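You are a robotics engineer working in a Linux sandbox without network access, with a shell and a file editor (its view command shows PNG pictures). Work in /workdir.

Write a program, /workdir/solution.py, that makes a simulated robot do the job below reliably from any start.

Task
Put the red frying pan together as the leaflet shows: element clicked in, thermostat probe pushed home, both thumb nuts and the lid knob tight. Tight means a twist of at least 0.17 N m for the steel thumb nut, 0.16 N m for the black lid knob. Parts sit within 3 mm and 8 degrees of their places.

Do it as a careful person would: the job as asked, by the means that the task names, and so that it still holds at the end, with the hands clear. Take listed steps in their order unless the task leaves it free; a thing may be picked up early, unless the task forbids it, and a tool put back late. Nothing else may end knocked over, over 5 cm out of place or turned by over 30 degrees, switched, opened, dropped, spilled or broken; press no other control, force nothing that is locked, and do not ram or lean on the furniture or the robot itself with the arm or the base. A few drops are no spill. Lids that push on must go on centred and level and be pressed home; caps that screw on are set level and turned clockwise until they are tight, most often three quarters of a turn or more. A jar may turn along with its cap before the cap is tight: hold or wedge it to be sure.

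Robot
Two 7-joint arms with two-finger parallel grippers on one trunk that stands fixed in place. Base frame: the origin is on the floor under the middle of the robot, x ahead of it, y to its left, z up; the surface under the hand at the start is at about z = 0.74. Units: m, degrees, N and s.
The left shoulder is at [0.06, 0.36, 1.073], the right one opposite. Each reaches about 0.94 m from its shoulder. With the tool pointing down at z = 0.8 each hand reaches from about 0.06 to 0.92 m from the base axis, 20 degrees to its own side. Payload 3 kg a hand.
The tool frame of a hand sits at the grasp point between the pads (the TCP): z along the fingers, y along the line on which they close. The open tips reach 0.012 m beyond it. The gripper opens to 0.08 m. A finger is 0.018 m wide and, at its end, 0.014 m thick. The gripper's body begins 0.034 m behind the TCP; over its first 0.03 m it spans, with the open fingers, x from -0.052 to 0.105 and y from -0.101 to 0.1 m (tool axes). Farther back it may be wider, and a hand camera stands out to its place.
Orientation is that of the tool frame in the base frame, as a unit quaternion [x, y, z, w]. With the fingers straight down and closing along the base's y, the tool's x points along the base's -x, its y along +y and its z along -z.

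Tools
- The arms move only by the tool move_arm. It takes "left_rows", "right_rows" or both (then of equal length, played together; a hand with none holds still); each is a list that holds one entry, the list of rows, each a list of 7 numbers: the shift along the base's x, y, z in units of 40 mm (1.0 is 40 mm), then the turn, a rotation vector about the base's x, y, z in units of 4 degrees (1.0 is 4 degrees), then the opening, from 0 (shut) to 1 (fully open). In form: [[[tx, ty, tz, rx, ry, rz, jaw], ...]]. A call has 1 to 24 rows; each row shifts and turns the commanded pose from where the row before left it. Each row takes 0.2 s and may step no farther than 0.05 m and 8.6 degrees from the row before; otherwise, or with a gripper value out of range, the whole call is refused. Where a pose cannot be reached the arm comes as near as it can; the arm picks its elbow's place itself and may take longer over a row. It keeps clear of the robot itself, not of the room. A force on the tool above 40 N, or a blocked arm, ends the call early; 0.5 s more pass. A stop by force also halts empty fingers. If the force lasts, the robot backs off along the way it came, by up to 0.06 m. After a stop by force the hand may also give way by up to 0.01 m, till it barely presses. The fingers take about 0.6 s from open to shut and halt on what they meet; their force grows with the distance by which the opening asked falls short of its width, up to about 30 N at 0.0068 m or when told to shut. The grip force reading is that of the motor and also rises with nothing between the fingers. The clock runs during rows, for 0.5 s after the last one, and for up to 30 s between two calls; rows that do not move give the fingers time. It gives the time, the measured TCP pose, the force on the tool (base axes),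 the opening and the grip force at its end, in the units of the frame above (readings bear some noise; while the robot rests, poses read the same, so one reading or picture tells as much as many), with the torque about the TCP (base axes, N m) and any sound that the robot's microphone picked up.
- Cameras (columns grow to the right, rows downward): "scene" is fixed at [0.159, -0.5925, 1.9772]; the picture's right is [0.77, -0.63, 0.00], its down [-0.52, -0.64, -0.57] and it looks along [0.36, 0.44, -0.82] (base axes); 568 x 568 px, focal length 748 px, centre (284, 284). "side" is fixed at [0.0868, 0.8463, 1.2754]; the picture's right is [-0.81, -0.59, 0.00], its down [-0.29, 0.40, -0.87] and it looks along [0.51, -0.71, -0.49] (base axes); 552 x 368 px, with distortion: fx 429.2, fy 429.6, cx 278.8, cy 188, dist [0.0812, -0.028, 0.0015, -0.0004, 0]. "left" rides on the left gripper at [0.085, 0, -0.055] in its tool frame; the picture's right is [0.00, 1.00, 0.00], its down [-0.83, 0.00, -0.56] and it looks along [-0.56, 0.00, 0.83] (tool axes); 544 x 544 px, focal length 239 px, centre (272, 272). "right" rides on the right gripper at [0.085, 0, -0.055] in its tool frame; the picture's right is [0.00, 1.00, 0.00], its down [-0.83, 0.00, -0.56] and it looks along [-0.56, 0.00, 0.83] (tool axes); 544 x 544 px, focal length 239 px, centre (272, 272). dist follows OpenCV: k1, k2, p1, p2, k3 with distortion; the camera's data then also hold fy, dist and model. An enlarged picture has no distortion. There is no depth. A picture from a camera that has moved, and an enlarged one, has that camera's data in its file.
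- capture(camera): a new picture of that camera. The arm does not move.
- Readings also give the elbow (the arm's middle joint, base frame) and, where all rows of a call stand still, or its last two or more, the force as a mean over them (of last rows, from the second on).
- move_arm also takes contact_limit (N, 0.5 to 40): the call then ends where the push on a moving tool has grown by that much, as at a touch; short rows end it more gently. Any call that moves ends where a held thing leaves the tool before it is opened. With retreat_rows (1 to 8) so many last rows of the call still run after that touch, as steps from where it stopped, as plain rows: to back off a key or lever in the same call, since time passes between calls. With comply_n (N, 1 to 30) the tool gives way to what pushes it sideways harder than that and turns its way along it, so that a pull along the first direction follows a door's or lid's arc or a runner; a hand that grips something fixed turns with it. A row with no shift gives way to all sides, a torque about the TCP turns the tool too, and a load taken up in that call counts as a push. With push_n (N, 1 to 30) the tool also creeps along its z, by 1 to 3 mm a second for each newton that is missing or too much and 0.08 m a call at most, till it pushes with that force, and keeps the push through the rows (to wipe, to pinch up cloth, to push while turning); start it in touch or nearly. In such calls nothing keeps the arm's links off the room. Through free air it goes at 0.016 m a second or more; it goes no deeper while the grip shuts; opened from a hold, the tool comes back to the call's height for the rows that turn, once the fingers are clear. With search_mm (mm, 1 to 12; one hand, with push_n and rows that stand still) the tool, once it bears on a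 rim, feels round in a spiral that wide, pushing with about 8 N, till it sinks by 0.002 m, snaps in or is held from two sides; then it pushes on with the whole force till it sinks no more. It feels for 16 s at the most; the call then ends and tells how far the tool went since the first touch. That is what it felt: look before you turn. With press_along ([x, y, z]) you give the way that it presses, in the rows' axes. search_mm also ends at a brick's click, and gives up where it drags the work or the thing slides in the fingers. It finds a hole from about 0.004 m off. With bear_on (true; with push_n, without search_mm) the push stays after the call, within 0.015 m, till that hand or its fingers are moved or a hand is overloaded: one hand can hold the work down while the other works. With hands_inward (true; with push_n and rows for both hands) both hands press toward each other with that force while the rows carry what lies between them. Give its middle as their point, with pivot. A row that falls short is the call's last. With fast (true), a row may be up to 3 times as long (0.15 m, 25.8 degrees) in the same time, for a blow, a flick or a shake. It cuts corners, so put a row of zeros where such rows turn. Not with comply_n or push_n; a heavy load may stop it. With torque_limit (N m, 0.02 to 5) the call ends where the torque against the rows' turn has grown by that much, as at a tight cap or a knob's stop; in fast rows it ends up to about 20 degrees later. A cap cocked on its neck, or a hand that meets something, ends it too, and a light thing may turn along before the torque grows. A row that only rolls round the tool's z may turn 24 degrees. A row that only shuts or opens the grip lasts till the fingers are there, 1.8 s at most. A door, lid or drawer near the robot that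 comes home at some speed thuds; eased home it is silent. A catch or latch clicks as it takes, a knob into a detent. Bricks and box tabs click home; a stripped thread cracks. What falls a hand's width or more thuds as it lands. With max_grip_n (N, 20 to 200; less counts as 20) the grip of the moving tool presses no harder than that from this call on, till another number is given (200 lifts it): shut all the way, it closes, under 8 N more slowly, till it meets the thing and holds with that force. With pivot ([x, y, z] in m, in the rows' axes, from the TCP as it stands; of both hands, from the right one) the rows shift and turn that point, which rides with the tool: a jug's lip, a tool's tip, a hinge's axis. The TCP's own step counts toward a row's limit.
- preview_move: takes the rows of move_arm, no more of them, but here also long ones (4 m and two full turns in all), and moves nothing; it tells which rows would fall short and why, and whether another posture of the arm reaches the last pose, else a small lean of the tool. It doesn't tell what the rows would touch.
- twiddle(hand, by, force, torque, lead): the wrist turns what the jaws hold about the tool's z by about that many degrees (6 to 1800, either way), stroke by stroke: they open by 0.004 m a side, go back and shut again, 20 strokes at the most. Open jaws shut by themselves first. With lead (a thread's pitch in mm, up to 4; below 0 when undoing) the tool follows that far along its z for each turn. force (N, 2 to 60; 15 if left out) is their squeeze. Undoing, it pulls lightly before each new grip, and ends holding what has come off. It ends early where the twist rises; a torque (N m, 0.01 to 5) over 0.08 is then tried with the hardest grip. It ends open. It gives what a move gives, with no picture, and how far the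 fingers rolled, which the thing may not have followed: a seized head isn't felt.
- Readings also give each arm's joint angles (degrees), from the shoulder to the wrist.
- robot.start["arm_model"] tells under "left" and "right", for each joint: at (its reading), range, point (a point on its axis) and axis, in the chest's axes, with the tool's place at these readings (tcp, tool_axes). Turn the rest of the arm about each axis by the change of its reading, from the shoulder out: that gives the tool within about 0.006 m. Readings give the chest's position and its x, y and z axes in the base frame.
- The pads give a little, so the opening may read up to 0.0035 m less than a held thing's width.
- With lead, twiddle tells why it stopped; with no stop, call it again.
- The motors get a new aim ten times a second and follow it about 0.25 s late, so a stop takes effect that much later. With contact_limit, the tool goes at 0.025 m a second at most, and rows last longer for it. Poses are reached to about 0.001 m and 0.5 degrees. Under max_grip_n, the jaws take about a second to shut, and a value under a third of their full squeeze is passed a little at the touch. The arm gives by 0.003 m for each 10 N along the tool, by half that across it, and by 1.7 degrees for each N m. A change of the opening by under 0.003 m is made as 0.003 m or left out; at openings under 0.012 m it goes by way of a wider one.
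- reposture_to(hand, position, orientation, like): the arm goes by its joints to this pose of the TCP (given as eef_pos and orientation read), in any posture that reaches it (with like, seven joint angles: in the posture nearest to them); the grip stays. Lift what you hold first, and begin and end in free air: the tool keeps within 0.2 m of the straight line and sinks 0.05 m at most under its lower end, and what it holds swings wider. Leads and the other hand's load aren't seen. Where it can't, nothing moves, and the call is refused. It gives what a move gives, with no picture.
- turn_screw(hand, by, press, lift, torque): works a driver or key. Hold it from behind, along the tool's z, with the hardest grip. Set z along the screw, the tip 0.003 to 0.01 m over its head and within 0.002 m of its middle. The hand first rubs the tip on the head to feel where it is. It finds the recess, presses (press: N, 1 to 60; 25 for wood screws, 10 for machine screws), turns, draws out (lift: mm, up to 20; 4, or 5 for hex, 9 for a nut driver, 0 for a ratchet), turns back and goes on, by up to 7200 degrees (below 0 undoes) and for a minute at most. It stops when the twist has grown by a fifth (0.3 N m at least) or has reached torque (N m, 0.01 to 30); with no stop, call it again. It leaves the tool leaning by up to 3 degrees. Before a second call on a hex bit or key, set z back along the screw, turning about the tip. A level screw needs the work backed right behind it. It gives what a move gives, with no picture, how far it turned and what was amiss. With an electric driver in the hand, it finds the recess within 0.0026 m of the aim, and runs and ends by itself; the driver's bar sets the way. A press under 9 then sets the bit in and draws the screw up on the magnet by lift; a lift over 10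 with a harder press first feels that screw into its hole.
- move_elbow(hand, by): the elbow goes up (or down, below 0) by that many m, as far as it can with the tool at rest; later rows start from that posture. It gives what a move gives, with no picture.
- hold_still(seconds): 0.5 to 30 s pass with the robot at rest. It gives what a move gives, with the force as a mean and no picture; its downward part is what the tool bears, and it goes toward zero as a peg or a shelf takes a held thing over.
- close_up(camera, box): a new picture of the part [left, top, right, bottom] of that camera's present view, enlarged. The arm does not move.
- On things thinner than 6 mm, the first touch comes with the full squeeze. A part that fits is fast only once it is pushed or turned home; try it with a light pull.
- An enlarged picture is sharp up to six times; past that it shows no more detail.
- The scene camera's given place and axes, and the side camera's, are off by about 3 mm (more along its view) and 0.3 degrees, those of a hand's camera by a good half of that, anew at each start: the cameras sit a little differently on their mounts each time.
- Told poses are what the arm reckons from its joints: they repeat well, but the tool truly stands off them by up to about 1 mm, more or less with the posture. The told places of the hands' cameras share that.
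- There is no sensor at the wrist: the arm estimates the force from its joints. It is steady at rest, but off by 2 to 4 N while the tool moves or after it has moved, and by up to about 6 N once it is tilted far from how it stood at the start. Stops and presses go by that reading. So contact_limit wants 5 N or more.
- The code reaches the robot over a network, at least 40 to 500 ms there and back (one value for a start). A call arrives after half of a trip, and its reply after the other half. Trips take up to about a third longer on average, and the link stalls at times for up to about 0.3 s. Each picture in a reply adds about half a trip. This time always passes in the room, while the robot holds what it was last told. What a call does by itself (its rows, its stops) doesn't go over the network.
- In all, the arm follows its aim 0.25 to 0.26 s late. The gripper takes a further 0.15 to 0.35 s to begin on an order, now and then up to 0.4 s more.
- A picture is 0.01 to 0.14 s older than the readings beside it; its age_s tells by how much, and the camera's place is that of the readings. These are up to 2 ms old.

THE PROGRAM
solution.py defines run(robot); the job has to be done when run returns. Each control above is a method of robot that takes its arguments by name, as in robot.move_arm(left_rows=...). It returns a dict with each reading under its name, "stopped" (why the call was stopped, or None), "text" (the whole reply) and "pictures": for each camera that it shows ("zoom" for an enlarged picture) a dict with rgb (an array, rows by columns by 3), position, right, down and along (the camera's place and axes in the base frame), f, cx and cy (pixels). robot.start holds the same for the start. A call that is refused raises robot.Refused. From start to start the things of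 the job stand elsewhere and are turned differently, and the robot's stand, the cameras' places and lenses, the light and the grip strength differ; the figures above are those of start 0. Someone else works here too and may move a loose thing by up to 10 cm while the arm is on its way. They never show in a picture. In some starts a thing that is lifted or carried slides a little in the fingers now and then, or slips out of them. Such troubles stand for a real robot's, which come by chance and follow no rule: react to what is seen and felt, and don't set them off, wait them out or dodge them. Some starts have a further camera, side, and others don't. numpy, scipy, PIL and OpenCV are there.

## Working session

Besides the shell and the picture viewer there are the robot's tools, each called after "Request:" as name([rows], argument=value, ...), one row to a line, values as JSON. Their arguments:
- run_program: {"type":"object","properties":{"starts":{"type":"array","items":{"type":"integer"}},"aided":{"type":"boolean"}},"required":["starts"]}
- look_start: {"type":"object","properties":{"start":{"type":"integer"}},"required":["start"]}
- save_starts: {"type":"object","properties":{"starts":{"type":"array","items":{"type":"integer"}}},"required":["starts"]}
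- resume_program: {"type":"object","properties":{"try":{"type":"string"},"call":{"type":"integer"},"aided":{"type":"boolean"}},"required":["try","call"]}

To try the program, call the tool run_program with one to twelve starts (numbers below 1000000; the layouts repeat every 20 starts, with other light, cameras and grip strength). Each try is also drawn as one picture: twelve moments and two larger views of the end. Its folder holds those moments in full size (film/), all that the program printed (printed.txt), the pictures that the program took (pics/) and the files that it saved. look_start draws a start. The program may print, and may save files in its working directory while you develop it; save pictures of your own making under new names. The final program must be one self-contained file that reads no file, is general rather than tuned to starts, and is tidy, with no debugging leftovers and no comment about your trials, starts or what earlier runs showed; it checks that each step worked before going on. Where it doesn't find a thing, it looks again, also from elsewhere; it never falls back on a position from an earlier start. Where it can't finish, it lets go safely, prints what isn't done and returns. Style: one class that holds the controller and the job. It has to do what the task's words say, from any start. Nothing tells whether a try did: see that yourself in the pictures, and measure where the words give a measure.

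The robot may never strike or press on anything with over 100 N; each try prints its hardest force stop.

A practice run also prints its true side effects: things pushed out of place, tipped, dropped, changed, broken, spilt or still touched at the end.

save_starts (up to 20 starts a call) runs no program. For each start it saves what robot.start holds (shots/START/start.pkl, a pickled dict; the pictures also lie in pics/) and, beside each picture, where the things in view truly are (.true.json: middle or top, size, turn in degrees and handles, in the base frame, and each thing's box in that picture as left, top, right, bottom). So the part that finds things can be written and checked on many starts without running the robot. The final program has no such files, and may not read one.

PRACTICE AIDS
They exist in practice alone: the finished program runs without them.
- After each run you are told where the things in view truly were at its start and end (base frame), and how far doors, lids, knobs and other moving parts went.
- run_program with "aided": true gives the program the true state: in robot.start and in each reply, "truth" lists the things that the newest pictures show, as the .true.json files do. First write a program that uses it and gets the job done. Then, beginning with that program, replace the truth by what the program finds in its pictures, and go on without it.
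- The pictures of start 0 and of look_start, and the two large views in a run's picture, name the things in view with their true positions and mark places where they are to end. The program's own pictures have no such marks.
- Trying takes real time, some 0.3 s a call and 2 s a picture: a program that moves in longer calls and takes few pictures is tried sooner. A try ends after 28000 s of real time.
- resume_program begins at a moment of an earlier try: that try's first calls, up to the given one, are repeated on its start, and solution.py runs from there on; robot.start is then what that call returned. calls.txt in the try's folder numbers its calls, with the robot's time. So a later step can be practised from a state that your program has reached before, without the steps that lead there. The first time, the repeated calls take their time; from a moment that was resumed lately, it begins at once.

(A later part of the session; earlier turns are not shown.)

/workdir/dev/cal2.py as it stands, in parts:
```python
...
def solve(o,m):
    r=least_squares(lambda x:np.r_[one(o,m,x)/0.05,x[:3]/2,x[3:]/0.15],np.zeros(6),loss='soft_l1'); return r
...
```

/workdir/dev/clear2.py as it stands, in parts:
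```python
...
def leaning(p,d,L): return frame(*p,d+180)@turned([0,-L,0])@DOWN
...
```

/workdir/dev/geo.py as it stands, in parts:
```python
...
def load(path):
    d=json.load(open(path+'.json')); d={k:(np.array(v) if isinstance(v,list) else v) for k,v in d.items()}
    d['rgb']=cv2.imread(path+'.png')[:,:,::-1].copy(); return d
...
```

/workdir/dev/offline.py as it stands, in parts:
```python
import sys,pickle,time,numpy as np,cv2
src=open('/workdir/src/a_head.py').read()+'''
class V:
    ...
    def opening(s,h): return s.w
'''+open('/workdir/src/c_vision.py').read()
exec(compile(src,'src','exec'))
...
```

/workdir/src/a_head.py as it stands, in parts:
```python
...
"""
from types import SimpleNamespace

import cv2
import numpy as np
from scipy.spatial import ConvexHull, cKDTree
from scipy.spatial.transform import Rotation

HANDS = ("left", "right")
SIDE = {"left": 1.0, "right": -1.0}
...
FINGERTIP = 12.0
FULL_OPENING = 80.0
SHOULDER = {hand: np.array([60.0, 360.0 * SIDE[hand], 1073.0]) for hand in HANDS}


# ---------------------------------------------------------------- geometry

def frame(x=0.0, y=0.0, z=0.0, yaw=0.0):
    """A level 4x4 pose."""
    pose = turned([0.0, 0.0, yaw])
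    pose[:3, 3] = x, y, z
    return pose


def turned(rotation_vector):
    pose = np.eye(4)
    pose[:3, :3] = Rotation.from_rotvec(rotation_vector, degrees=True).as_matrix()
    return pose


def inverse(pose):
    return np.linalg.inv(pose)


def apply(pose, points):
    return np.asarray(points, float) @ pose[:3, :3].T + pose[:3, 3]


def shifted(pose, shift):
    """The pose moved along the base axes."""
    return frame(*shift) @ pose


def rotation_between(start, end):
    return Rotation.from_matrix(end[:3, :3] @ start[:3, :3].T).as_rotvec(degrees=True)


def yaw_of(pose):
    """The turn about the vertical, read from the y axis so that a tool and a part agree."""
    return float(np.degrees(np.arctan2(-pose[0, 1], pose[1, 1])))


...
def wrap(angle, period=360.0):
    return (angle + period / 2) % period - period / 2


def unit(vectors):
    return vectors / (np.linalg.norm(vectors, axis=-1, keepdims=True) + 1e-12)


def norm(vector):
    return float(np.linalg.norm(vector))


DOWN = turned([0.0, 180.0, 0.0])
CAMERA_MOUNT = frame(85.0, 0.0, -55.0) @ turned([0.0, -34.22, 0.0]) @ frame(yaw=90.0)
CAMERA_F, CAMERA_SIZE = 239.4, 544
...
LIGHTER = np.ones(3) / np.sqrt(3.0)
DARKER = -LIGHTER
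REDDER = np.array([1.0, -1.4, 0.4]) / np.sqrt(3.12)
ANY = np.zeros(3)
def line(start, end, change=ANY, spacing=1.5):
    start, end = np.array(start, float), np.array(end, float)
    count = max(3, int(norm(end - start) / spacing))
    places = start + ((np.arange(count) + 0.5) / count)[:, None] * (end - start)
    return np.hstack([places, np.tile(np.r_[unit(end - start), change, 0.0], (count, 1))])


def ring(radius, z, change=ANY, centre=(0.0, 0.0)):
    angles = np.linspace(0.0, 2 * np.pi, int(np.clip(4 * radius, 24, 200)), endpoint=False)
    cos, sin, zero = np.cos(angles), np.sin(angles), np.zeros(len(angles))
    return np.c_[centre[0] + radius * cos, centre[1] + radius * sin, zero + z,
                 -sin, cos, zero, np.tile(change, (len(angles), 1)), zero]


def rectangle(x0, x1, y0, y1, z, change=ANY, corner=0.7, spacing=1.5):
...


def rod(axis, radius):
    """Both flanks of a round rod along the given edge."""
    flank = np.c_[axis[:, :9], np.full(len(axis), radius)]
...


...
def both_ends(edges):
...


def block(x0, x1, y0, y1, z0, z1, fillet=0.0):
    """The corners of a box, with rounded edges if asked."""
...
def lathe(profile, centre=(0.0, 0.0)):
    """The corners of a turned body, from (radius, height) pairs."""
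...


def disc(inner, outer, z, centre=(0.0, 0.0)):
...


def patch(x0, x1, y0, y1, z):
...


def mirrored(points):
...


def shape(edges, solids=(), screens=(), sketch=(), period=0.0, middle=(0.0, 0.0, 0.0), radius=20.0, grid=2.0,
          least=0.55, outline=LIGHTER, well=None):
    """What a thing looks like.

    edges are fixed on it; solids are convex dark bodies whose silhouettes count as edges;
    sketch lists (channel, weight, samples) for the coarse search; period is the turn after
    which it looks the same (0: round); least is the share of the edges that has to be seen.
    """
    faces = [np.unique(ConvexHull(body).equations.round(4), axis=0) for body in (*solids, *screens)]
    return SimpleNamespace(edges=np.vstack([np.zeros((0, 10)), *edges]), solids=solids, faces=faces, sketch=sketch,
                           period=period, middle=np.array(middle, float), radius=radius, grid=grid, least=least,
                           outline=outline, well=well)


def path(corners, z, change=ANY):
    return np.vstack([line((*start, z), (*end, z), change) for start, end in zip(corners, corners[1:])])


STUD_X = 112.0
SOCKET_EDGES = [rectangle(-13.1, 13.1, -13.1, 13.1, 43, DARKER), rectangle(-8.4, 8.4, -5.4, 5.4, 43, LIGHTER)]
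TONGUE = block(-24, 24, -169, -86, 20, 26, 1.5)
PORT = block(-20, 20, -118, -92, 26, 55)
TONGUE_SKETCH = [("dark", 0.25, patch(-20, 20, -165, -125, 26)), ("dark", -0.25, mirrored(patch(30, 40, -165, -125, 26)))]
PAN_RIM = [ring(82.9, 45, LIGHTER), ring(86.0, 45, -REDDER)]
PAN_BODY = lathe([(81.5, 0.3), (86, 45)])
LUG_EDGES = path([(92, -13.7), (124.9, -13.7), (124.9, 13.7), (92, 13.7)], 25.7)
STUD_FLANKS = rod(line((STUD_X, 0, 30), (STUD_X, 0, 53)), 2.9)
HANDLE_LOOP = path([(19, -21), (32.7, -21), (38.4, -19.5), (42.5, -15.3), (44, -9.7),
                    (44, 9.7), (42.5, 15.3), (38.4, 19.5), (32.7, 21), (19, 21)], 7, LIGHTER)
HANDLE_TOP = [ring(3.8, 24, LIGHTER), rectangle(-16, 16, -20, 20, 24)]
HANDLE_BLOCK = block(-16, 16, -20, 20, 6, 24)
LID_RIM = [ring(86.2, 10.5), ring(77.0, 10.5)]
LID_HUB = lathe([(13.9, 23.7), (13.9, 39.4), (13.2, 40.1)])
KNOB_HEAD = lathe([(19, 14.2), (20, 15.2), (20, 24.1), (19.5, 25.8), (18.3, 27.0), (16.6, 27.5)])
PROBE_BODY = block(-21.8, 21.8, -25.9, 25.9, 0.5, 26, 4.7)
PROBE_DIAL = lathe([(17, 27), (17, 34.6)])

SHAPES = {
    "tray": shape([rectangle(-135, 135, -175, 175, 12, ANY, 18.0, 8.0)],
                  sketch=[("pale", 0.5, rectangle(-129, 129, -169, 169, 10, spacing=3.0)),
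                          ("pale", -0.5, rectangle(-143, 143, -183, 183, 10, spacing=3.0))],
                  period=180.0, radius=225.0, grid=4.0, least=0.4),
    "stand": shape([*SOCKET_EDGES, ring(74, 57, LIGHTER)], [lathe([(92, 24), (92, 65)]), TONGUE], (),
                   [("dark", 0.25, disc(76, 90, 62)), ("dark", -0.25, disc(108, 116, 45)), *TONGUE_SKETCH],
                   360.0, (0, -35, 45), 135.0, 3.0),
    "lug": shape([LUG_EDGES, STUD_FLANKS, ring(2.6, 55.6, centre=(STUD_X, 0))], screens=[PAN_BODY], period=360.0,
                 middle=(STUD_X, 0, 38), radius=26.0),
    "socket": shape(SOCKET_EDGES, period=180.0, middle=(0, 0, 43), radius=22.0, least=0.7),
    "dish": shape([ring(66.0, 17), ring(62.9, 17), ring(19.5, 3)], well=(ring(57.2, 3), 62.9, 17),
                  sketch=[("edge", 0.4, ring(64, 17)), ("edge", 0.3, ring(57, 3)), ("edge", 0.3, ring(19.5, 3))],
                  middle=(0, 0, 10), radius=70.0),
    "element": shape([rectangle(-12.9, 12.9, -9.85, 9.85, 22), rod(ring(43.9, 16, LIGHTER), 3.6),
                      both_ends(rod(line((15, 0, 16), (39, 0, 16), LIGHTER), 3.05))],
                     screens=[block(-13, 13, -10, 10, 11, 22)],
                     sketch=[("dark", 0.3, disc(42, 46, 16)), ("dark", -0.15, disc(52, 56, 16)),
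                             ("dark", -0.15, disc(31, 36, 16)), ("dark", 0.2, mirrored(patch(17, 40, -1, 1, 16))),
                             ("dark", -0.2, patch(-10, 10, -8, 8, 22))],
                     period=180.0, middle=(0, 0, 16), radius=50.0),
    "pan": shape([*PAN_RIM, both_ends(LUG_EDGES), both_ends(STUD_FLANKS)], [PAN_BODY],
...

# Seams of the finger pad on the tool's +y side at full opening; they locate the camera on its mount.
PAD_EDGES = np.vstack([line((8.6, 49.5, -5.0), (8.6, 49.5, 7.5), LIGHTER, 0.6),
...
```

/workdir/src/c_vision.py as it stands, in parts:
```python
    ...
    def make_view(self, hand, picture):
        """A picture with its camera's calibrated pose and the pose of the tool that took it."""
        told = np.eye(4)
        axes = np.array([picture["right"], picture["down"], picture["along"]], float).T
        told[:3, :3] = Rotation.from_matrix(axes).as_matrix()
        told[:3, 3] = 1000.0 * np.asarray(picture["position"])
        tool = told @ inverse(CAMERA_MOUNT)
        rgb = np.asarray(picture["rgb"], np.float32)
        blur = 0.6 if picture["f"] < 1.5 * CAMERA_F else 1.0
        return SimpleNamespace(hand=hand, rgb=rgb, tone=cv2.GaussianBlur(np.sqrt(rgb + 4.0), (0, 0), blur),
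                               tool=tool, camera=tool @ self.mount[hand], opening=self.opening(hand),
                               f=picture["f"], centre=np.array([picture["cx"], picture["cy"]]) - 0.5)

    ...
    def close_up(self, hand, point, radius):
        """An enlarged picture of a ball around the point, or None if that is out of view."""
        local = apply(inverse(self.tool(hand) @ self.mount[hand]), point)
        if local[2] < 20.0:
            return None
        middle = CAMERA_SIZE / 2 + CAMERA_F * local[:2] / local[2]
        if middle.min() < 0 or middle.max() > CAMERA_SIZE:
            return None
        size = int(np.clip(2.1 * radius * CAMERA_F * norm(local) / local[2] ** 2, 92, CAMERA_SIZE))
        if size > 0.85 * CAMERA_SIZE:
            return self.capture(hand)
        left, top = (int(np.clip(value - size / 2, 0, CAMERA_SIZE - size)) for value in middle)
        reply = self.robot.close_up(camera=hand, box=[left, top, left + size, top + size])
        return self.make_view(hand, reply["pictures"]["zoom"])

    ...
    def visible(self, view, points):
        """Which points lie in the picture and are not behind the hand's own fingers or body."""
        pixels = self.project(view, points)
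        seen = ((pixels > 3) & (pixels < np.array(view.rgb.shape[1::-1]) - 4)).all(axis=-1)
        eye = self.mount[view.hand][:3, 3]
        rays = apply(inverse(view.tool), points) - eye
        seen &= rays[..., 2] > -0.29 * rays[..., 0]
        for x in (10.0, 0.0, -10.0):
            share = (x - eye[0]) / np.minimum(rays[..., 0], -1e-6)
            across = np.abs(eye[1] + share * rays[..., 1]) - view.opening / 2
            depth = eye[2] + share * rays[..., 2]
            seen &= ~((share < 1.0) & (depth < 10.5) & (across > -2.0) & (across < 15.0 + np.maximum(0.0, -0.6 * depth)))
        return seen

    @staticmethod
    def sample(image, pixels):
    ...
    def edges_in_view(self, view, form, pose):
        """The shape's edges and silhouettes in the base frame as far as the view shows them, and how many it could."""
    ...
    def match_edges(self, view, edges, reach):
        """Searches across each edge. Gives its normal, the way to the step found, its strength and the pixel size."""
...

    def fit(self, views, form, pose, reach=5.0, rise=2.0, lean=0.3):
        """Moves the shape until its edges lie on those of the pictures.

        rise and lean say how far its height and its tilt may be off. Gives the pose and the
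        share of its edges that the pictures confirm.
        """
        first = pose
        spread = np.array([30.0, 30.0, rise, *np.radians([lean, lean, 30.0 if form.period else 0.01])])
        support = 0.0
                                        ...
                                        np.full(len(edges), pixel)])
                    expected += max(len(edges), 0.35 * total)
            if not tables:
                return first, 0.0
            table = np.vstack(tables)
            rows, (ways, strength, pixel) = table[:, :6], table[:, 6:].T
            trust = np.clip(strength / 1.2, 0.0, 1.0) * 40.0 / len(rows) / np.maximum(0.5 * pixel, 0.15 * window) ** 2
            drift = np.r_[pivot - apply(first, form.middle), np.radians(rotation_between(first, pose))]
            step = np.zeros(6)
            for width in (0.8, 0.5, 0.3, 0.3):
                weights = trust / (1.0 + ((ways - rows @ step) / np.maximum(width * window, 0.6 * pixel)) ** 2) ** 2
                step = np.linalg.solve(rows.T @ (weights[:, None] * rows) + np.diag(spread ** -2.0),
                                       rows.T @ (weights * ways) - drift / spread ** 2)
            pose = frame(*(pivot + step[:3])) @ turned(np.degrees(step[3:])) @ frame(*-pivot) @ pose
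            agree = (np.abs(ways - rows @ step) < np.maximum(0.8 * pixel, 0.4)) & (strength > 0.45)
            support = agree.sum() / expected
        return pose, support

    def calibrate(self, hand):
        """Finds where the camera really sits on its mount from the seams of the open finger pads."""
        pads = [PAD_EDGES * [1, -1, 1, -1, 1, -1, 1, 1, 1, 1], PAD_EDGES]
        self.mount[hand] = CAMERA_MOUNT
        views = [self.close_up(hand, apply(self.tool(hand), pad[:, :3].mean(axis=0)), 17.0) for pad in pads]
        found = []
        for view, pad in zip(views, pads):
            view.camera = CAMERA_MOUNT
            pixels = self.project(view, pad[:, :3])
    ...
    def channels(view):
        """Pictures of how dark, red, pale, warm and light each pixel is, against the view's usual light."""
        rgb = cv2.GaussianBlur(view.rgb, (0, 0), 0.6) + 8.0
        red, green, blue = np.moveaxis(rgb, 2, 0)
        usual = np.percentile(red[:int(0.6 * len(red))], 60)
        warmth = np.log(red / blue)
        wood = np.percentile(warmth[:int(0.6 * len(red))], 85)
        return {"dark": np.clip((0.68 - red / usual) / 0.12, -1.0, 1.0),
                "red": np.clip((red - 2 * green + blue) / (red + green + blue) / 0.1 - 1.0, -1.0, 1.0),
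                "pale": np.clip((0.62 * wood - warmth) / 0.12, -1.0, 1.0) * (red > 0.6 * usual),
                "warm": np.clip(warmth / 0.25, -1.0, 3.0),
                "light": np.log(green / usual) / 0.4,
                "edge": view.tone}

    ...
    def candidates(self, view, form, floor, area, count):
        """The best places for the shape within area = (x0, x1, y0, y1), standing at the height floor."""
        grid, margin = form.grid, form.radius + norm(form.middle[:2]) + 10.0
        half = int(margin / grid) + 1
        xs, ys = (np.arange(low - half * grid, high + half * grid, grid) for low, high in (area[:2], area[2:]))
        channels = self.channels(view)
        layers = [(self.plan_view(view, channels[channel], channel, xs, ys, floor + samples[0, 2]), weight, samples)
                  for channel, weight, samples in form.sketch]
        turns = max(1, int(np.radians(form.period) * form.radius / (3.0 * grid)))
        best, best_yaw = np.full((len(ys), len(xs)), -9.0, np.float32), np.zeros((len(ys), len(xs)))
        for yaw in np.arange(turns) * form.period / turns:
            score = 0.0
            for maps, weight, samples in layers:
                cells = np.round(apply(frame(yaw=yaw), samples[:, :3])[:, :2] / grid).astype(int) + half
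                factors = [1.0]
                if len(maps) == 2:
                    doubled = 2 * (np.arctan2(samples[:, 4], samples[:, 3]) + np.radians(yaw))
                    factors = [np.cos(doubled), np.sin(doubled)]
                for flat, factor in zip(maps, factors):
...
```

```bash
cd /workdir; grep -n "dish\|place\|move" dev/x1.py | cut -c1-220; cut -c1-200 runs/010_start9/printed.txt | head -30
```

```text
4:    s.move('right',frame(300,-520,1120)@DOWN)
10:    s.move(h,s.view_pose(apply(st,[0,0,43]),190,0,100),rest=2)
12:    d=g('dish'); print('dish',show(d))
16:    d=s.meas(h,'dish',d); 
18:    s.exact(h,shifted(d@G,[0,0,20])); s.move(h,d@G,step=5,rest=1,contact_limit=8)
22:    s.move(h,shifted(s.tool(h),[0,0,40]),step=10,rest=2)
23:    p=s.meas(h,'dish',s.tool(h)@held,reach=12,rise=10,lean=10); p,sup=s.fit([s.v],SHAPES['dish'],p,rise=10,lean=10); print(show(p),sup)
26:    place=lambda z,t: tgt@frame(0,0,z)@turned([t,0,0])@inverse(held)
27:    s.over(h,place(70,9),z=900)
28:    p=s.meas(h,'dish',s.tool(h)@held,reach=4,rise=5,lean=5); held=inverse(s.tool(h))@p; print(held.round(2))
30:    s.exact(h,place(55,9)); s.capture(h)
31:    s.move(h,place(36,9),step=3,contact_limit=6,rest=1); print(show(inverse(tgt)@s.tool(h)@held))
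34:    s.move(h,shifted(s.tool(h),[0,0,80]),step=20,rest=2); s.capture(h); s.report('dish','stand',cam=h)
  M socket [562.3  75.8 741.4] yaw -90.4 tilt 0.1 1.0
  M socket [562.3  75.8 740.9] yaw -90.4 tilt 0.0 1.0
[418. 284. 744.] yaw -94.0 tilt 0.0
  M element [418.  280.6 738.6] yaw -94.0 tilt 0.3 0.66
  > move_arm {'contact_limit': 8} [418.3 280.3 761.7] yaw -93.9 tilt 0.3 F [-1.  -0.3  0.2] T [-0.02, -0.28, 0.11] w 35.5 g 0.0  {}
  > move_arm {'max_grip_n': 200} [417.9 280.2 762. ] yaw -93.9 tilt 0.2 F [-1.4  0.2  0.5] T [0.04, -0.13, 0.07] w 19.7 g 35.7 STOP:stopped in row 1 (left hand): the force on the tool passed its limit
  M element [416.9 279.9 781.5] yaw -94.0 tilt 1.9 0.49
  grasp [ 0.   0.1 20.4] yaw 0.1 tilt 1.9
  M element [563.6  75.7 811.5] yaw -90.6 tilt 2.7 0.58
  grasp [ 0.3  0.2 19.8] yaw 0.5 tilt 2.3
  > move_arm {'contact_limit': 6} [562.6  75.2 801.6] yaw -90.2 tilt 2.5 F [-0.8  0.7  1.6] T [-0.03, -0.19, 0.11] w 19.7 g 35.8 STOP:stopped in row 5 (left hand): the force on the tool changed by as 
[ 0.2  0.  40.8] yaw -0.2 tilt 0.2
  > move_arm {'push_n': 8} [562.6  75.2 801.5] yaw -90.2 tilt 2.5 F [-2.5  1.8  6.1] T [0.02, -0.17, 0.14] w 19.7 g 36.0  {'stops so far': '1, the hardest at 79 N'}
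[ 0.2  0.  40.7] yaw -0.2 tilt 0.2
  > move_arm {'push_n': 15} [562.6  75.  801.5] yaw -90.1 tilt 2.7 F [-3.2  2.3 14.1] T [0.05, -0.16, 0.16] w 19.7 g 36.7  {'stops so far': '1, the hardest at 79 N'}
[ 0.3  0.1 40.7] yaw -0.2 tilt 0.4
  > move_arm {'push_n': 25} [562.7  74.9 801.5] yaw -89.8 tilt 2.8 F [-6.5  4.4 23.2] T [0.17, -0.13, 0.19] w 19.7 g 36.2  {'stops so far': '1, the hardest at 79 N'}
[ 0.4  0.3 40.7] yaw 0.1 tilt 0.5
time_s: 87.2
left_eef_pos: [0.5627, 0.0749, 0.8015]
left_orientation: [0.706, 0.708, 0.017, -0.017]
left_ft_force: [-6.5, 4.4, 23.2]
left_mean force: [-6.53, 4.39, 23.11]
left_wrist_torque: [0.17, -0.13, 0.19]
left_grip_width: 0.0197
left_finger_force: 36.2
left_joint angles: [37.0, 31.0, -6.9, 119.4, 2.5, 31.2, -60.9]
left_elbow: [0.2518, 0.228, 1.302]
right_eef_pos: [0.2996, -0.5201, 1.1199]
right_orientation: [0.0, 1.0, 0.0, 0.001]
```

```bash
cd /workdir; cp -r src src_old; python3 - <<'E'
import re
s=open('src/a_head.py').read()
s=s.replace('''from types import SimpleNamespace

import cv2
import numpy as np
from scipy.spatial import ConvexHull, cKDTree
''','''from functools import lru_cache
from itertools import product
from types import SimpleNamespace

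import cv2
import numpy as np
from scipy.spatial import ConvexHull
''')
s=s.replace('''SHOULDER = {hand: np.array([60.0, 360.0 * SIDE[hand], 1073.0]) for hand in HANDS}

''','''SHOULDER = {hand: np.array([60.0, 360.0 * SIDE[hand], 1073.0]) for hand in HANDS}


class Setback(Exception):
    """Something went amiss that a new look and another try may mend."""

''')
s=s.replace('''def rotation_between(start, end):''','''def raised(pose, rise):
    return shifted(pose, (0.0, 0.0, rise))


def rotation_between(start, end):''')
s=s.replace('''DOWN = turned([0.0, 180.0, 0.0])
''','''def cheapest(options, extra):
    """Of (cost, option) pairs, the one that costs least with extra(option) added; extra is asked sparingly."""
    best = np.inf, None
    for cost, option in sorted(options, key=lambda entry: entry[0]):
        if cost >= best[0]:
            break
        cost += extra(option)
        if cost < best[0]:
            best = cost, option
    return best


DOWN = turned([0.0, 180.0, 0.0])
''')
a=s.index('def shape('); b=s.index('def path(')
s=s[:a]+'''def shape(edges, solids=(), screens=(), sketch=(), period=0.0, middle=(0.0, 0.0, 0.0), radius=20.0, grid=2.0,
          least=0.6, outline=LIGHTER, well=None, yaws=None):
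    """What a thing looks like.

    edges are fixed on it; solids are convex bodies whose silhouettes count as edges, with the
    change of colour given by outline; screens only hide edges; well is a ring at the bottom of
    a round hollow, with the radius and height of the brim that hides part of it. sketch lists
    (channel, weight, samples) for the coarse search, which tries the given yaws or a whole
    period, the turn after which the thing looks the same (0: round). least is the share of the
    edges that a picture has to bear out.
    """
    faces = [np.unique(ConvexHull(body).equations.round(4), axis=0) for body in (*solids, *screens)]
    if yaws is None:
        yaws = np.linspace(0.0, period, max(1, int(np.radians(period) * radius / (3.0 * grid))), endpoint=False)
    return SimpleNamespace(edges=np.vstack([np.zeros((0, 10)), *edges]), solids=solids, faces=faces, sketch=sketch,
                           period=period, middle=np.array(middle, float), radius=radius, grid=grid, least=least,
                           outline=outline, well=well, yaws=yaws)


'''+s[b:]
a=s.index('STUD_X = 112.0'); b=s.index('# Seams of the finger pad')
s=s[:a]+'''STUD_X = 112.0
LEAFLET_SLOPE = 0.364
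SOCKET_EDGES = [rectangle(-13.1, 13.1, -13.1, 13.1, 43, DARKER), rectangle(-8.4, 8.4, -5.4, 5.4, 43, LIGHTER)]
STAND_BODY = lathe([(92, 24), (92, 65)])
TONGUE = block(-24, 24, -169, -86, 20, 26, 1.5)
PORT = block(-20, 20, -118, -92, 26, 55)
PAN_RIM = [ring(82.9, 45, LIGHTER), ring(86.0, 45, -REDDER)]
PAN_FLOOR = ring(78.6, 4.2, DARKER), 82.9, 45
PAN_BODY = lathe([(81.5, 0.3), (86, 45)])
LUG_EDGES = path([(92, -13.7), (124.9, -13.7), (124.9, 13.7), (92, 13.7)], 25.7)
STUD_FLANKS = rod(line((STUD_X, 0, 30), (STUD_X, 0, 53)), 2.9)
HANDLE_LOOP = path([(19, -21), (32.7, -21), (38.4, -19.5), (42.5, -15.3), (44, -9.7),
                    (44, 9.7), (42.5, 15.3), (38.4, 19.5), (32.7, 21), (19, 21)], 7, LIGHTER)
HANDLE_BLOCK = block(-16, 16, -20, 20, 6, 24)
LID_HUB = lathe([(13.9, 23.7), (13.9, 39.4), (13.2, 40.1)])
KNOB_HEAD = lathe([(19, 14.2), (20, 15.2), (20, 24.1), (19.5, 25.8), (18.3, 27.0), (16.6, 27.5)])
PROBE_BODY = block(-21.8, 21.8, -25.9, 25.9, 0.5, 26, 4.7)
PROBE_DIAL = lathe([(17, 27), (17, 34.6)])

SHAPES = {
    "tray": shape([rectangle(-135, 135, -175, 175, 12, ANY, 18.0, 8.0)],
                  sketch=[("pale", 0.5, rectangle(-129, 129, -169, 169, 10, spacing=3.0)),
                          ("pale", -0.5, rectangle(-143, 143, -183, 183, 10, spacing=3.0))],
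                  period=180.0, radius=225.0, grid=4.0, least=0.7),
    "leaflet": shape([line((-210, 0, 0.5), (210, 0, 0.5), ANY, 6.0),
                      *[line((x, 0, 0), (x, 150 * LEAFLET_SLOPE, 150), ANY, 4.0) for x in (-210, 210)]],
                     sketch=[("pale", -0.3, patch(-200, 200, -20, -10, 0)), ("pale", 0.3, patch(-200, 200, 5, 9, 20)),
                             ("pale", 0.2, mirrored(patch(190, 204, 13, 17, 40))),
                             ("pale", -0.2, mirrored(patch(218, 232, 0, 4, 5)))],
                     period=360.0, radius=235.0, grid=5.0, least=0.3, yaws=np.arange(-135.0, -44.0, 3.0)),
    "stand": shape([*SOCKET_EDGES, ring(74, 57, LIGHTER)], [STAND_BODY, TONGUE], (),
                   [("dark", 0.25, disc(76, 90, 62)), ("dark", -0.25, disc(108, 116, 45)),
                    ("dark", 0.25, patch(-20, 20, -165, -125, 26)),
                    ("dark", -0.25, mirrored(patch(30, 40, -165, -125, 26))),
                    ("dark", -0.15, rectangle(-11, 11, -10, 10, 43))],
                   360.0, (0, -35, 45), 135.0, 3.0),
    "socket": shape(SOCKET_EDGES, period=180.0, middle=(0, 0, 43), radius=22.0, least=0.7),
    "port": shape([], [TONGUE, PORT], [STAND_BODY], period=360.0, middle=(0, -138, 26), radius=45.0, least=0.5),
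    "dish": shape([ring(66.0, 17), ring(62.9, 17), ring(19.5, 3)], well=(ring(57.2, 3), 62.9, 17),
                  sketch=[("edge", 0.4, ring(64, 17)), ("edge", 0.3, ring(57, 3)), ("edge", 0.3, ring(19.5, 3))],
                  middle=(0, 0, 10), radius=70.0),
    "element": shape([rectangle(-12.9, 12.9, -9.85, 9.85, 22), rod(ring(43.9, 16, LIGHTER), 3.6),
                      both_ends(rod(line((15, 0, 16), (39, 0, 16), LIGHTER), 3.05))],
                     screens=[block(-13, 13, -10, 10, 11, 22)],
                     sketch=[("dark", 0.3, disc(42, 46, 16)), ("dark", -0.15, disc(52, 56, 16)),
                             ("dark", -0.15, disc(31, 36, 16)), ("dark", 0.2, mirrored(patch(17, 40, -1, 1, 16))),
                             ("dark", -0.2, patch(-10, 10, -8, 8, 22))],
                     period=180.0, middle=(0, 0, 16), radius=50.0, least=0.7),
    "pan": shape([*PAN_RIM, both_ends(LUG_EDGES), both_ends(STUD_FLANKS)], [PAN_BODY], outline=-REDDER, well=PAN_FLOOR,
                 sketch=[("red", 0.4, disc(83, 86, 45)), ("dark", 0.15, disc(70, 80, 45)),
                         ("red", -0.15, disc(70, 80, 45)), ("edge", 0.3, both_ends(LUG_EDGES))],
                 period=180.0, middle=(0, 0, 40), radius=130.0, grid=3.0),
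    "rim": shape(PAN_RIM, middle=(0, 0, 45), radius=90.0),
    "lug": shape([LUG_EDGES, STUD_FLANKS, ring(2.6, 55.6, centre=(STUD_X, 0))], screens=[PAN_BODY], period=360.0,
                 middle=(STUD_X, 0, 38), radius=26.0),
    "stud": shape([rod(line((0, 0, -10), (0, 0, -2), spacing=0.5), 2.9), ring(2.6, -0.4)], middle=(0, 0, -4)),
    "handle": shape([ring(3.8, 24, LIGHTER), rectangle(-16, 16, -20, 20, 24), rod(HANDLE_LOOP, 5.95)],
                    screens=[HANDLE_BLOCK],
                    sketch=[("dark", 0.25, patch(-13, 13, -17, 17, 24)), ("dark", 0.25, HANDLE_LOOP),
                            ("dark", -0.25, patch(25, 34, -10, 10, 7)),
                            ("dark", -0.25, rectangle(-25, 57, -34, 34, 10, corner=8.0))],
                    period=360.0, middle=(17, 0, 15), radius=42.0),
    "nut": shape([ring(11.6, 14), ring(3.3, 14, LIGHTER)],
                 sketch=[("light", 0.3, disc(6, 9.5, 14)), ("light", -0.3, disc(0, 2, 14)), ("edge", 0.7, ring(12, 14)),
                         ("warm", -0.15, disc(5, 10, 14)), ("warm", 0.15, disc(16, 20, 14))],
                 middle=(0, 0, 10), radius=16.0, grid=1.0, least=0.7),
    "lid": shape([ring(86.2, 10.5), ring(77.0, 10.5)], [LID_HUB], (),
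                 [("edge", 0.25, ring(86, 10.5)), ("edge", 0.25, ring(77, 10.5)),
                  ("dark", 0.25, disc(5, 12, 38)), ("dark", -0.25, disc(26, 40, 30))],
                 middle=(0, 0, 20), radius=90.0),
    "knob": shape([], [KNOB_HEAD, lathe([(11.9, 0), (11.9, 14)])], (),
                  [("dark", 0.5, disc(0, 18, 22)), ("dark", -0.5, disc(25, 29, 22))],
                  middle=(0, 0, 18), radius=25.0, least=0.7),
    "probe": shape([ring(17, 34.6), rod(line((0, 29, 14), (0, 47, 14)), 4.0)], [PROBE_BODY, PROBE_DIAL], (),
                   [("cold", 0.5, patch(-18, 18, -22, 22, 24)), ("cold", -0.5, rectangle(-29, 29, -33, 33, 15, corner=2.0)),
                    ("edge", 0.3, rectangle(-21.8, 21.8, -25.9, 25.9, 18, corner=4.0)),
                    ("edge", 0.2, np.vstack([line((x, 30, 14), (x, 46, 14)) for x in (-4.0, 4.0)]))],
                   360.0, (0, 8, 20), 45.0, least=0.55),
}

'''+s[b:]
s=s.rstrip('\n')+'''


# ---------------------------------------------------------------- the room that things and hands take up

def prism(x0, x1, y0, y1, top, corner=0.0, wall=np.inf):
    """An upright body with all the room below it: a rounded rectangle, hollow if it has a wall."""
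    return [(x0 + x1) / 2, (y0 + y1) / 2, (x1 - x0) / 2, (y1 - y0) / 2, top, corner, wall]


def drum(radius, top, wall=np.inf, x=0.0):
    return prism(x - radius, x + radius, -radius, radius, top, radius, wall)


BULK = {kind: np.array(prisms) for kind, prisms in {
    "tray": [prism(-135, 135, -175, 175, 12, 18, 6)],
    "leaflet": [prism(-216, 216, LEAFLET_SLOPE * z - 4, 193, z + 15) for z in range(0, 265, 15)],
    "stand": [drum(93, 65, 7.4), drum(86, 57, 12), drum(75, 30), prism(-13, 13, -13, 13, 43),
              prism(-24, 24, -169, -86, 26), prism(-20, 20, -118, -92, 55),
              prism(86, 97, -25, 25, 85), prism(-97, -86, -25, 25, 85)],
    "dish": [drum(66, 17, 6), drum(62, 3)],
    "element": [drum(47.5, 20, 7.5), prism(-44, 44, -3, 3, 19), prism(-13, 13, -10, 10, 22)],
    "pan": [drum(86, 45, 5), drum(82, 4), prism(84, 125, -14, 14, 26), prism(-125, -84, -14, 14, 26),
            drum(3, 56, x=STUD_X), drum(3, 56, x=-STUD_X)],
    "handle": [prism(-16, 16, -20, 20, 24), prism(10, 50, -27, 27, 13, 10)],
    "nut": [drum(12.5, 14)],
    "lid": [drum(86, 12), drum(70, 18), drum(45, 24), drum(14, 40), drum(3, 52)],
    "knob": [drum(20, 28)],
    "probe": [prism(-22, 22, -26, 26, 26, 4), drum(17, 35), prism(-4, 4, 20, 49, 18)],
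}.items()}
HEIGHT = {kind: bulk[:, 4].max() for kind, bulk in BULK.items()}
SPAN = {kind: np.hypot(*(np.abs(bulk[:, :2]) + bulk[:, 2:4]).T).max() for kind, bulk in BULK.items()}


def distance(kind, points):
    """From each point, given in the thing's own frame, to its bulk; below zero inside."""
    x, y, half_x, half_y, top, corner, wall = BULK[kind].T
    dx, dy = np.abs(points[..., 0:1] - x) - half_x + corner, np.abs(points[..., 1:2] - y) - half_y + corner
    aside = np.hypot(np.maximum(dx, 0.0), np.maximum(dy, 0.0)) + np.minimum(np.maximum(dx, dy), 0.0) - corner
    aside, above = np.maximum(aside, -aside - wall), points[..., 2:3] - top
    outside = np.hypot(np.maximum(aside, 0.0), np.maximum(above, 0.0))
    return (outside + np.minimum(np.maximum(aside, above), 0.0)).min(axis=-1)


def clearance(points, things, allowance=0.0):
    """The least distance from the points, less their allowance, to the things; 60 at the most."""
    low, high, least = points.min(axis=0) - 60.0, points.max(axis=0) + 60.0, 60.0
    for thing in things:
        place, span = thing.pose[:3, 3], SPAN[thing.kind]
        if (place[:2] + span > low[:2]).all() and (place[:2] - span < high[:2]).all() \\
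                and place[2] + HEIGHT[thing.kind] > low[2]:
            least = min(least, (distance(thing.kind, apply(inverse(thing.pose), points)) - allowance).min())
    return least


def hides(kind, pose, eye, points):
    """Which of the points the thing hides from the eye."""
    eye, points = apply(inverse(pose), eye), apply(inverse(pose), points)
    hidden = np.zeros(points.shape[:-1], bool)
    for z in np.linspace(0.0, HEIGHT[kind], 8):
        share = (eye[2] - z) / np.maximum(eye[2] - points[..., 2:], 1e-6)
        hidden |= (share[..., 0] < 0.98) & (distance(kind, eye + share * (points - eye)) < 1.5)
    return hidden


def slab(x0, x1, y0, y1, z, spacing):
    xs, ys = (np.linspace(low, high, int((high - low) / spacing) + 2) for low, high in ((x0, x1), (y0, y1)))
    return np.array([[x, y, z] for x in xs for y in ys])


@lru_cache(maxsize=None)
def footprint(kind, margin=0.0):
    """Points that cover the underside of a thing and a margin around it."""
    span = SPAN[kind] + margin
    points = slab(-span, span, -span, span, 0.0, max(3.0, span / 18.0))
    return points[distance(kind, points) <= margin + 1.0]


@lru_cache(maxsize=None)
def hand_points(opening):
    """The hand's underside and corners in the tool frame, with the distance that each point should keep."""
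    fingers = np.vstack([slab(-9, 9, opening / 2, opening / 2 + 14 + max(0.0, -0.5 * z), z, 5.0)
                         for z in (FINGERTIP, 0.0, -12.0, -24.0)])
    body = np.vstack([slab(-31, 31, -101, 101, -34, 10.0), slab(-52, -38, -50, 50, -40, 10.0),
                      slab(38, 110, -16, 16, -46, 9.0), slab(-52, 31, -101, 101, -95, 40.0),
                      slab(75, 110, -16, 16, -88, 40.0), slab(-55, 55, -105, 105, -150, 40.0)])
    return (np.vstack([fingers, fingers * [1.0, -1.0, 1.0], body]),
            np.r_[np.full(2 * len(fingers), 0.5), np.full(len(body), 4.0)])


# ---------------------------------------------------------------- how the parts are held and where they go

def top_grips(tip_heights, yaws=(0.0,), y=0.0):
    """(cost, pose of the tool in the part's frame) for grips from above, upright or leaning."""
    grips = []
    for (rank, tips), yaw, lean in product(enumerate(tip_heights), yaws, (0.0, -14.0, 14.0, -26.0, 26.0)):
        z = tips + FINGERTIP * np.cos(np.radians(lean)) + 9.0 * abs(np.sin(np.radians(lean)))
        grips.append((1.2 * rank + abs(lean) / 10.0, frame(0.0, y, z, yaw) @ turned([0.0, lean, 0.0]) @ DOWN))
    return grips


def part(count, width, opening, grips, lead_in, rest=np.eye(4), slide=0.0):
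    """count says how many there are. width is what the jaws read on it, opening what they open to.

    rest is where the hand lets it down, from its seat; it may first touch lead_in above that.
    A part with a slide is let down so far behind its seat and pushed from there.
    """
    return SimpleNamespace(count=count, width=width, opening=opening, grips=grips, lead_in=lead_in, rest=rest,
                           slide=slide)


PARTS = {
    "pan": part(1, 3.2, 14, [(0.0, frame(yaw=-40 * way) @ frame(0, -83.2, 32) @ turned([6, 0, 0])
                              @ frame(yaw=90 - 90 * way) @ DOWN) for way in (1, -1)], 8),
    "lid": part(1, 27.5, 42, top_grips([26.0]), 6),
    "dish": part(1, 3.2, 14, [(0.0, frame(0, 64.8, 19) @ turned([-15, 0, 0]) @ frame(yaw=yaw) @ DOWN)
                              for yaw in (0, 180)], 30, frame(z=12.5) @ turned([9, 0, 0])),
    "element": part(1, 19.5, 36, top_grips([11.5]), 10),
    "handle": part(2, 39.7, 54, top_grips([11.0], (0.0, 180.0)), 30),
    "knob": part(1, 38.0, 54, top_grips([13.0]), 10, frame(z=3.2)),
    "probe": part(1, 43.7, 58, top_grips([9.5], (90.0, -90.0), -5.0), 2, slide=29.0),
    "nut": part(2, 23.7, 36, top_grips([3.0, 9.3]), 6, frame(z=6.0)),
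}


def step(name, kind, base, seat, *marks):
    """A step of the leaflet: the part goes to seat, given in the frame of the earlier part named base.

    The hand takes aim by the marks: (shape, name of the part that bears it, its pose on that part).
    """
    return SimpleNamespace(name=name, kind=kind, base=base, seat=seat, marks=marks)


ENDS = {"first": frame(), "second": frame(yaw=180.0)}
STEPS = [
    step("dish", "dish", "stand", frame(z=30.0), ("socket", "stand", frame())),
    step("element", "element", "stand", frame(z=33.8), ("socket", "stand", frame())),
    step("pan", "pan", "stand", frame(z=58.0), ("element", "element", frame())),
    *[step(f"{end} handle", "handle", "pan", turn @ frame(STUD_X, 0.0, 20.5), ("lug", "pan", turn))
      for end, turn in ENDS.items()],
    *[step(f"{end} nut", "nut", "pan", turn @ frame(STUD_X, 0.0, 44.2), ("handle", f"{end} handle", frame()),
           ("stud", "pan", turn @ frame(STUD_X, 0.0, 56.0))) for end, turn in ENDS.items()],
    step("lid", "lid", "pan", frame(z=39.4), ("rim", "pan", frame())),
    step("knob", "knob", "lid", frame(z=39.6), ("lid", "lid", frame())),
    step("probe", "probe", "stand", frame(0.0, -143.7, 26.6), ("port", "stand", frame())),
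]
'''
open('src/a_head.py','w').write(s)

s=open('src/c_vision.py').read()
s=s.replace('''tool=tool, camera=tool @ self.mount[hand], opening=self.opening(hand),
                               f=picture["f"], centre=np.array([picture["cx"], picture["cy"]]) - 0.5)''',
'''tool=tool, camera=tool @ self.mount[hand], opening=self.opening(hand), load=None,
                               f=picture["f"], centre=np.array([picture["cx"], picture["cy"]]) - 0.5, size=len(rgb))''')
s=s.replace('''        """An enlarged picture of a ball around the point, or None if that is out of view."""
        local = apply(inverse(self.tool(hand) @ self.mount[hand]), point)
        if local[2] < 20.0:
            return None
        middle = CAMERA_SIZE / 2 + CAMERA_F * local[:2] / local[2]
        if middle.min() < 0 or middle.max() > CAMERA_SIZE:
            return None
''','''        """A picture of a ball around the point, enlarged if that gains anything."""
        local = apply(inverse(self.tool(hand) @ self.mount[hand]), point)
        local[2] = max(local[2], 20.0)
        middle = CAMERA_SIZE / 2 + CAMERA_F * local[:2] / local[2]
''')
s=s.replace('''are not behind the hand's own fingers or body."""''','''are not behind the hand's own fingers, body or load."""''')
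s=s.replace('''(pixels < np.array(view.rgb.shape[1::-1]) - 4)''','''(pixels < view.size - 4)''')
s=s.replace('''np.maximum(0.0, -0.6 * depth)))
        return seen''','''np.maximum(0.0, -0.6 * depth)))
        if view.load:
            seen &= ~hides(*view.load, view.camera[:3, 3], points)
        return seen''')
a=s.index('    def fit(self'); b=s.index('    def calibrate(')
s=s[:a]+'''    def fit(self, views, form, pose, reach=5.0, rise=2.0, lean=0.3, start=None):
        """Moves the shape, from start or else from pose, until its edges lie on those of the pictures.

        rise and lean say how far the height and the tilt of pose may be off. Gives the new pose
        and the share of the edges that the least favourable picture bears out.
        """
        expected, pose = pose, pose if start is None else start
        spread = np.array([30.0, 30.0, rise, *np.radians([lean, lean, 30.0 if form.period else 0.01])])
        support = 0.0
        for scale in (1.0, 1.0, 0.6, 0.35, 0.2, 0.12):
            window, pivot = max(scale * reach, 0.5), apply(pose, form.middle)
            tables, due = [], []
            for view in views:
                edges, total = self.edges_in_view(view, form, pose)
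                if len(edges) > 0.2 * total:
                    normals, ways, strength, pixel = self.match_edges(view, edges, window)
                    tables.append(np.c_[normals, np.cross(edges[:, :3] - pivot, normals), ways, strength,
                                        np.full(len(edges), pixel), np.full(len(edges), len(due))])
                    due.append(max(len(edges), 0.35 * total))
            if not tables:
                return expected, 0.0
            table = np.vstack(tables)
            rows, (ways, strength, pixel, source) = table[:, :6], table[:, 6:].T
            trust = np.clip(strength / 1.2, 0.0, 1.0) * 40.0 / len(rows) / np.maximum(0.5 * pixel, 0.15 * window) ** 2
            drift = np.r_[pivot - apply(expected, form.middle), np.radians(rotation_between(expected, pose))]
            change = np.zeros(6)
            for width in (0.8, 0.5, 0.3, 0.3):
                weights = trust / (1.0 + ((ways - rows @ change) / np.maximum(width * window, 0.6 * pixel)) ** 2) ** 2
                change = np.linalg.solve(rows.T @ (weights[:, None] * rows) + np.diag(spread ** -2.0),
                                         rows.T @ (weights * ways) - drift / spread ** 2)
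            pose = frame(*(pivot + change[:3])) @ turned(np.degrees(change[3:])) @ frame(*-pivot) @ pose
            agree = (np.abs(ways - rows @ change) < np.maximum(0.8 * pixel, 0.4)) & (strength > 0.45)
            support = (np.bincount(source.astype(int), agree) / due).min()
        return pose, support

    def measure(self, views, name, pose, rise=2.0, lean=1.0, scatter=None, trials=12):
        """The pose of a shape that lies near the given one; scatter() draws other poses to start from."""
        form, best, most = SHAPES[name], pose, 0.0
        for trial in range(trials):
            start = pose
            if trial:
                start = scatter() if scatter else shifted(pose, self.chance.normal(0.0, [3.5, 3.5, rise]))
            found, _ = self.fit(views, form, pose, 5.0, rise, lean, start)
            found, support = self.fit(views, form, pose, 1.5, rise, lean, found)
            if support > most:
                best, most = found, support
            if most > 0.88 or (trial > 3 and most > 0.78):
                break
        if most < form.least:
            raise Setback(f"the pictures don't show the {name} where it was expected")
        return best

'''+s[b:]
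s=s.replace('''        step = np.zeros(6)
        for width in (20.0, 1.0, 0.3, 0.15, 0.1):
            weights = trust / (1.0 + ((ways - rows @ step) / width) ** 2)
            step = np.linalg.solve(rows.T @ (weights[:, None] * rows) + prior, rows.T @ (weights * ways))
        if np.median(np.abs(ways - rows @ step)) > 0.15:
            return False
        self.mount[hand] = inverse(frame(*step[:3]) @ turned(np.degrees(step[3:]))) @ CAMERA_MOUNT''','''        change = np.zeros(6)
        for width in (20.0, 1.0, 0.3, 0.15, 0.1):
            weights = trust / (1.0 + ((ways - rows @ change) / width) ** 2)
            change = np.linalg.solve(rows.T @ (weights[:, None] * rows) + prior, rows.T @ (weights * ways))
        if np.median(np.abs(ways - rows @ change)) > 0.15:
            return False
        self.mount[hand] = inverse(frame(*change[:3]) @ turned(np.degrees(change[3:]))) @ CAMERA_MOUNT''')
s=s.replace('how dark, red, pale, warm and light each','how dark, red, pale, warm, cold and light each')
s=s.replace('''        return {"dark": np.clip((0.68 - red / usual) / 0.12, -1.0, 1.0),
''','''        dark = np.clip((0.68 - red / usual) / 0.12, -1.0, 1.0)
        return {"dark": dark,
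''')
s=s.replace('''                "light": np.log''','''                "cold": np.maximum(dark, np.clip((0.15 * wood - warmth) / 0.12, -1.0, 1.0)),
                "light": np.log''')
s=s.replace('''        turns = max(1, int(np.radians(form.period) * form.radius / (3.0 * grid)))
''','').replace('''for yaw in np.arange(turns) * form.period / turns:''','for yaw in form.yaws:')
open('src/c_vision.py','w').write(s.rstrip('\n')+'\n\n')
E
cat > src/b_arm.py <<'E'


class PanAssembler:
    """The controller and the job."""

    def __init__(self, robot):
        self.robot = robot
        self.reading = robot.start
        self.sounds = []
        self.jaw = {hand: self.opening(hand) for hand in HANDS}
        self.mount = {hand: CAMERA_MOUNT for hand in HANDS}
        self.chance = np.random.default_rng(0)
        self.hand = None  # the hand at work; the other one is parked
        self.things = []  # all that has been seen
        self.fitted = {}  # the stand and the parts that sit on it, by the name of their step
        self.load = None  # the thing in the fingers
        self.held = None  # its pose in the tool frame

    # ------------------------------------------------------------ moving the arms

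    def tool(self, hand):
        pose = np.eye(4)
        pose[:3, :3] = Rotation.from_quat(self.reading[f"{hand}_orientation"]).as_matrix()
        pose[:3, 3] = 1000.0 * np.asarray(self.reading[f"{hand}_eef_pos"])
        return pose

    def opening(self, hand):
        return 1000.0 * self.reading[f"{hand}_grip_width"]

    def command(self, name, **arguments):
        try:
            self.reading = getattr(self.robot, name)(**arguments)
        except self.robot.Refused as refusal:
            raise Setback(f"{name} was refused: {refusal}") from refusal
        if self.reading.get("heard"):
            self.sounds.append(self.reading["heard"])
        return self.reading

    @staticmethod
    def bearing(hand, pose):
        x, y, _ = pose[:3, 3] - SHOULDER[hand]
        return float(np.degrees(np.arctan2(y, x)))

    def wrist_turn(self, hand, pose):
        """How far the last joint stands from the middle of its range."""
        return wrap(yaw_of(pose) - self.bearing(hand, pose) + 45.0 * SIDE[hand])

    def strain(self, hand, pose):
        """Grows as a pose of the tool nears the arm's limits; infinite beyond them."""
        axis = pose[:3, 2]
        head = pose[:3, 3] - 207.0 * axis - SHOULDER[hand]
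        stretch = norm(head - 88.0 * unit(head - (head @ axis) * axis))
        spare, turn = min(708.0 - stretch, stretch - 195.0), abs(self.wrist_turn(hand, pose))
        if spare < 0.0 or turn > 146.0:
            return np.inf
        return max(0.0, 1.0 - spare / 40.0) + 0.7 * (turn / 130.0) ** 4

    def between(self, hand, start, end, stride, turn=8.0):
        """Poses along the straight line, with the wrist turning the way that its range allows."""
        spin = (self.wrist_turn(hand, end) + self.bearing(hand, end)
                - self.wrist_turn(hand, start) - self.bearing(hand, start))
        lean = rotation_between(frame(yaw=spin) @ start, end)
        shift = end[:3, 3] - start[:3, 3]
        count = max(1, int(np.ceil(max(norm(shift) / stride, (abs(spin) + norm(lean)) / turn))))
        poses = []
        for share in np.arange(1, count + 1) / count:
            pose = frame(yaw=(share - 1.0) * spin) @ turned(share * lean) @ frame(yaw=spin) @ start
            pose[:3, 3] = start[:3, 3] + share * shift
            poses.append(pose)
        return poses

    def row(self, hand, start, end):
        return [*((end - start)[:3, 3] / 40.0).tolist(), *(rotation_between(start, end) / 4.0).tolist(),
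                float(np.clip(self.jaw[hand] / FULL_OPENING, 0.0, 1.0))]

    def still(self, hand, count):
        return [self.row(hand, DOWN, DOWN)] * count

    def play(self, hand, rows, **options):
        """Runs the rows, in as many calls as they need. True if nothing stopped them."""
        for first in range(0, len(rows), 24):
            if self.command("move_arm", **{f"{hand}_rows": [rows[first:first + 24]]}, **options)["stopped"]:
                return False
        return True

    def move(self, hand, *waypoints, stride=35.0, rest=1, **options):
        poses = [self.tool(hand)]
        for waypoint in waypoints:
            poses += self.between(hand, poses[-1], waypoint, stride)
        rows = [self.row(hand, start, end) for start, end in zip(poses, poses[1:])]
        return self.play(hand, rows + self.still(hand, rest), **options)

    def go(self, hand, *waypoints, stride=35.0, tolerance=3.0):
        """Moves through free air and makes sure of the last pose."""
        goal = waypoints[-1]
        for _ in range(3):
            if not self.move(hand, *waypoints, stride=stride, rest=2):
                raise Setback(f"the {hand} hand was stopped on its way")
            off, turn = norm((self.tool(hand) - goal)[:3, 3]), norm(rotation_between(self.tool(hand), goal))
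            if (off < tolerance and turn < 0.5 + tolerance) or off > 15.0:
                break
            waypoints = [goal]
        if off > 3.0 or turn > 3.5:
            raise Setback(f"the {hand} hand fell short")

    def press(self, hand, newtons, along=(0.0, 0.0, -1.0), rows=8, **options):
        return self.play(hand, self.still(hand, rows), push_n=newtons, press_along=list(along), **options)

    def set_jaw(self, hand, opening):
        self.jaw[hand] = opening
        self.play(hand, self.still(hand, 3))

    def close_on(self, hand, width):
        """Shuts the jaws in stages, so that they meet the thing gently. True if they hold that width."""
        rows = []
        for opening in (*np.arange(self.jaw[hand] - 8.0, width + 2.0, -8.0), width + 2.0, width - 1.5):
            if opening > 12.0:
                self.jaw[hand] = opening
                rows += self.still(hand, 1)
        self.jaw[hand] = 0.0
        return self.play(hand, rows + self.still(hand, 3)) and self.holds(hand, width)

    def holds(self, hand, width):
        return max(0.5 * width, width - 3.0) < self.opening(hand) < width + 3.0

E
sed -n 1,30p src/c_vision.py
```

```text
    # ------------------------------------------------------------ pictures

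    def make_view(self, hand, picture):
        """A picture with its camera's calibrated pose and the pose of the tool that took it."""
        told = np.eye(4)
        axes = np.array([picture["right"], picture["down"], picture["along"]], float).T
        told[:3, :3] = Rotation.from_matrix(axes).as_matrix()
        told[:3, 3] = 1000.0 * np.asarray(picture["position"])
        tool = told @ inverse(CAMERA_MOUNT)
        rgb = np.asarray(picture["rgb"], np.float32)
        blur = 0.6 if picture["f"] < 1.5 * CAMERA_F else 1.0
        return SimpleNamespace(hand=hand, rgb=rgb, tone=cv2.GaussianBlur(np.sqrt(rgb + 4.0), (0, 0), blur),
                               tool=tool, camera=tool @ self.mount[hand], opening=self.opening(hand), load=None,
                               f=picture["f"], centre=np.array([picture["cx"], picture["cy"]]) - 0.5, size=len(rgb))

    def capture(self, hand):
        return self.make_view(hand, self.robot.capture(camera=hand)["pictures"][hand])

    def close_up(self, hand, point, radius):
        """A picture of a ball around the point, enlarged if that gains anything."""
        local = apply(inverse(self.tool(hand) @ self.mount[hand]), point)
        local[2] = max(local[2], 20.0)
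        middle = CAMERA_SIZE / 2 + CAMERA_F * local[:2] / local[2]
        size = int(np.clip(2.1 * radius * CAMERA_F * norm(local) / local[2] ** 2, 92, CAMERA_SIZE))
        if size > 0.85 * CAMERA_SIZE:
            return self.capture(hand)
        left, top = (int(np.clip(value - size / 2, 0, CAMERA_SIZE - size)) for value in middle)
        reply = self.robot.close_up(camera=hand, box=[left, top, left + size, top + size])
        return self.make_view(hand, reply["pictures"]["zoom"])
```

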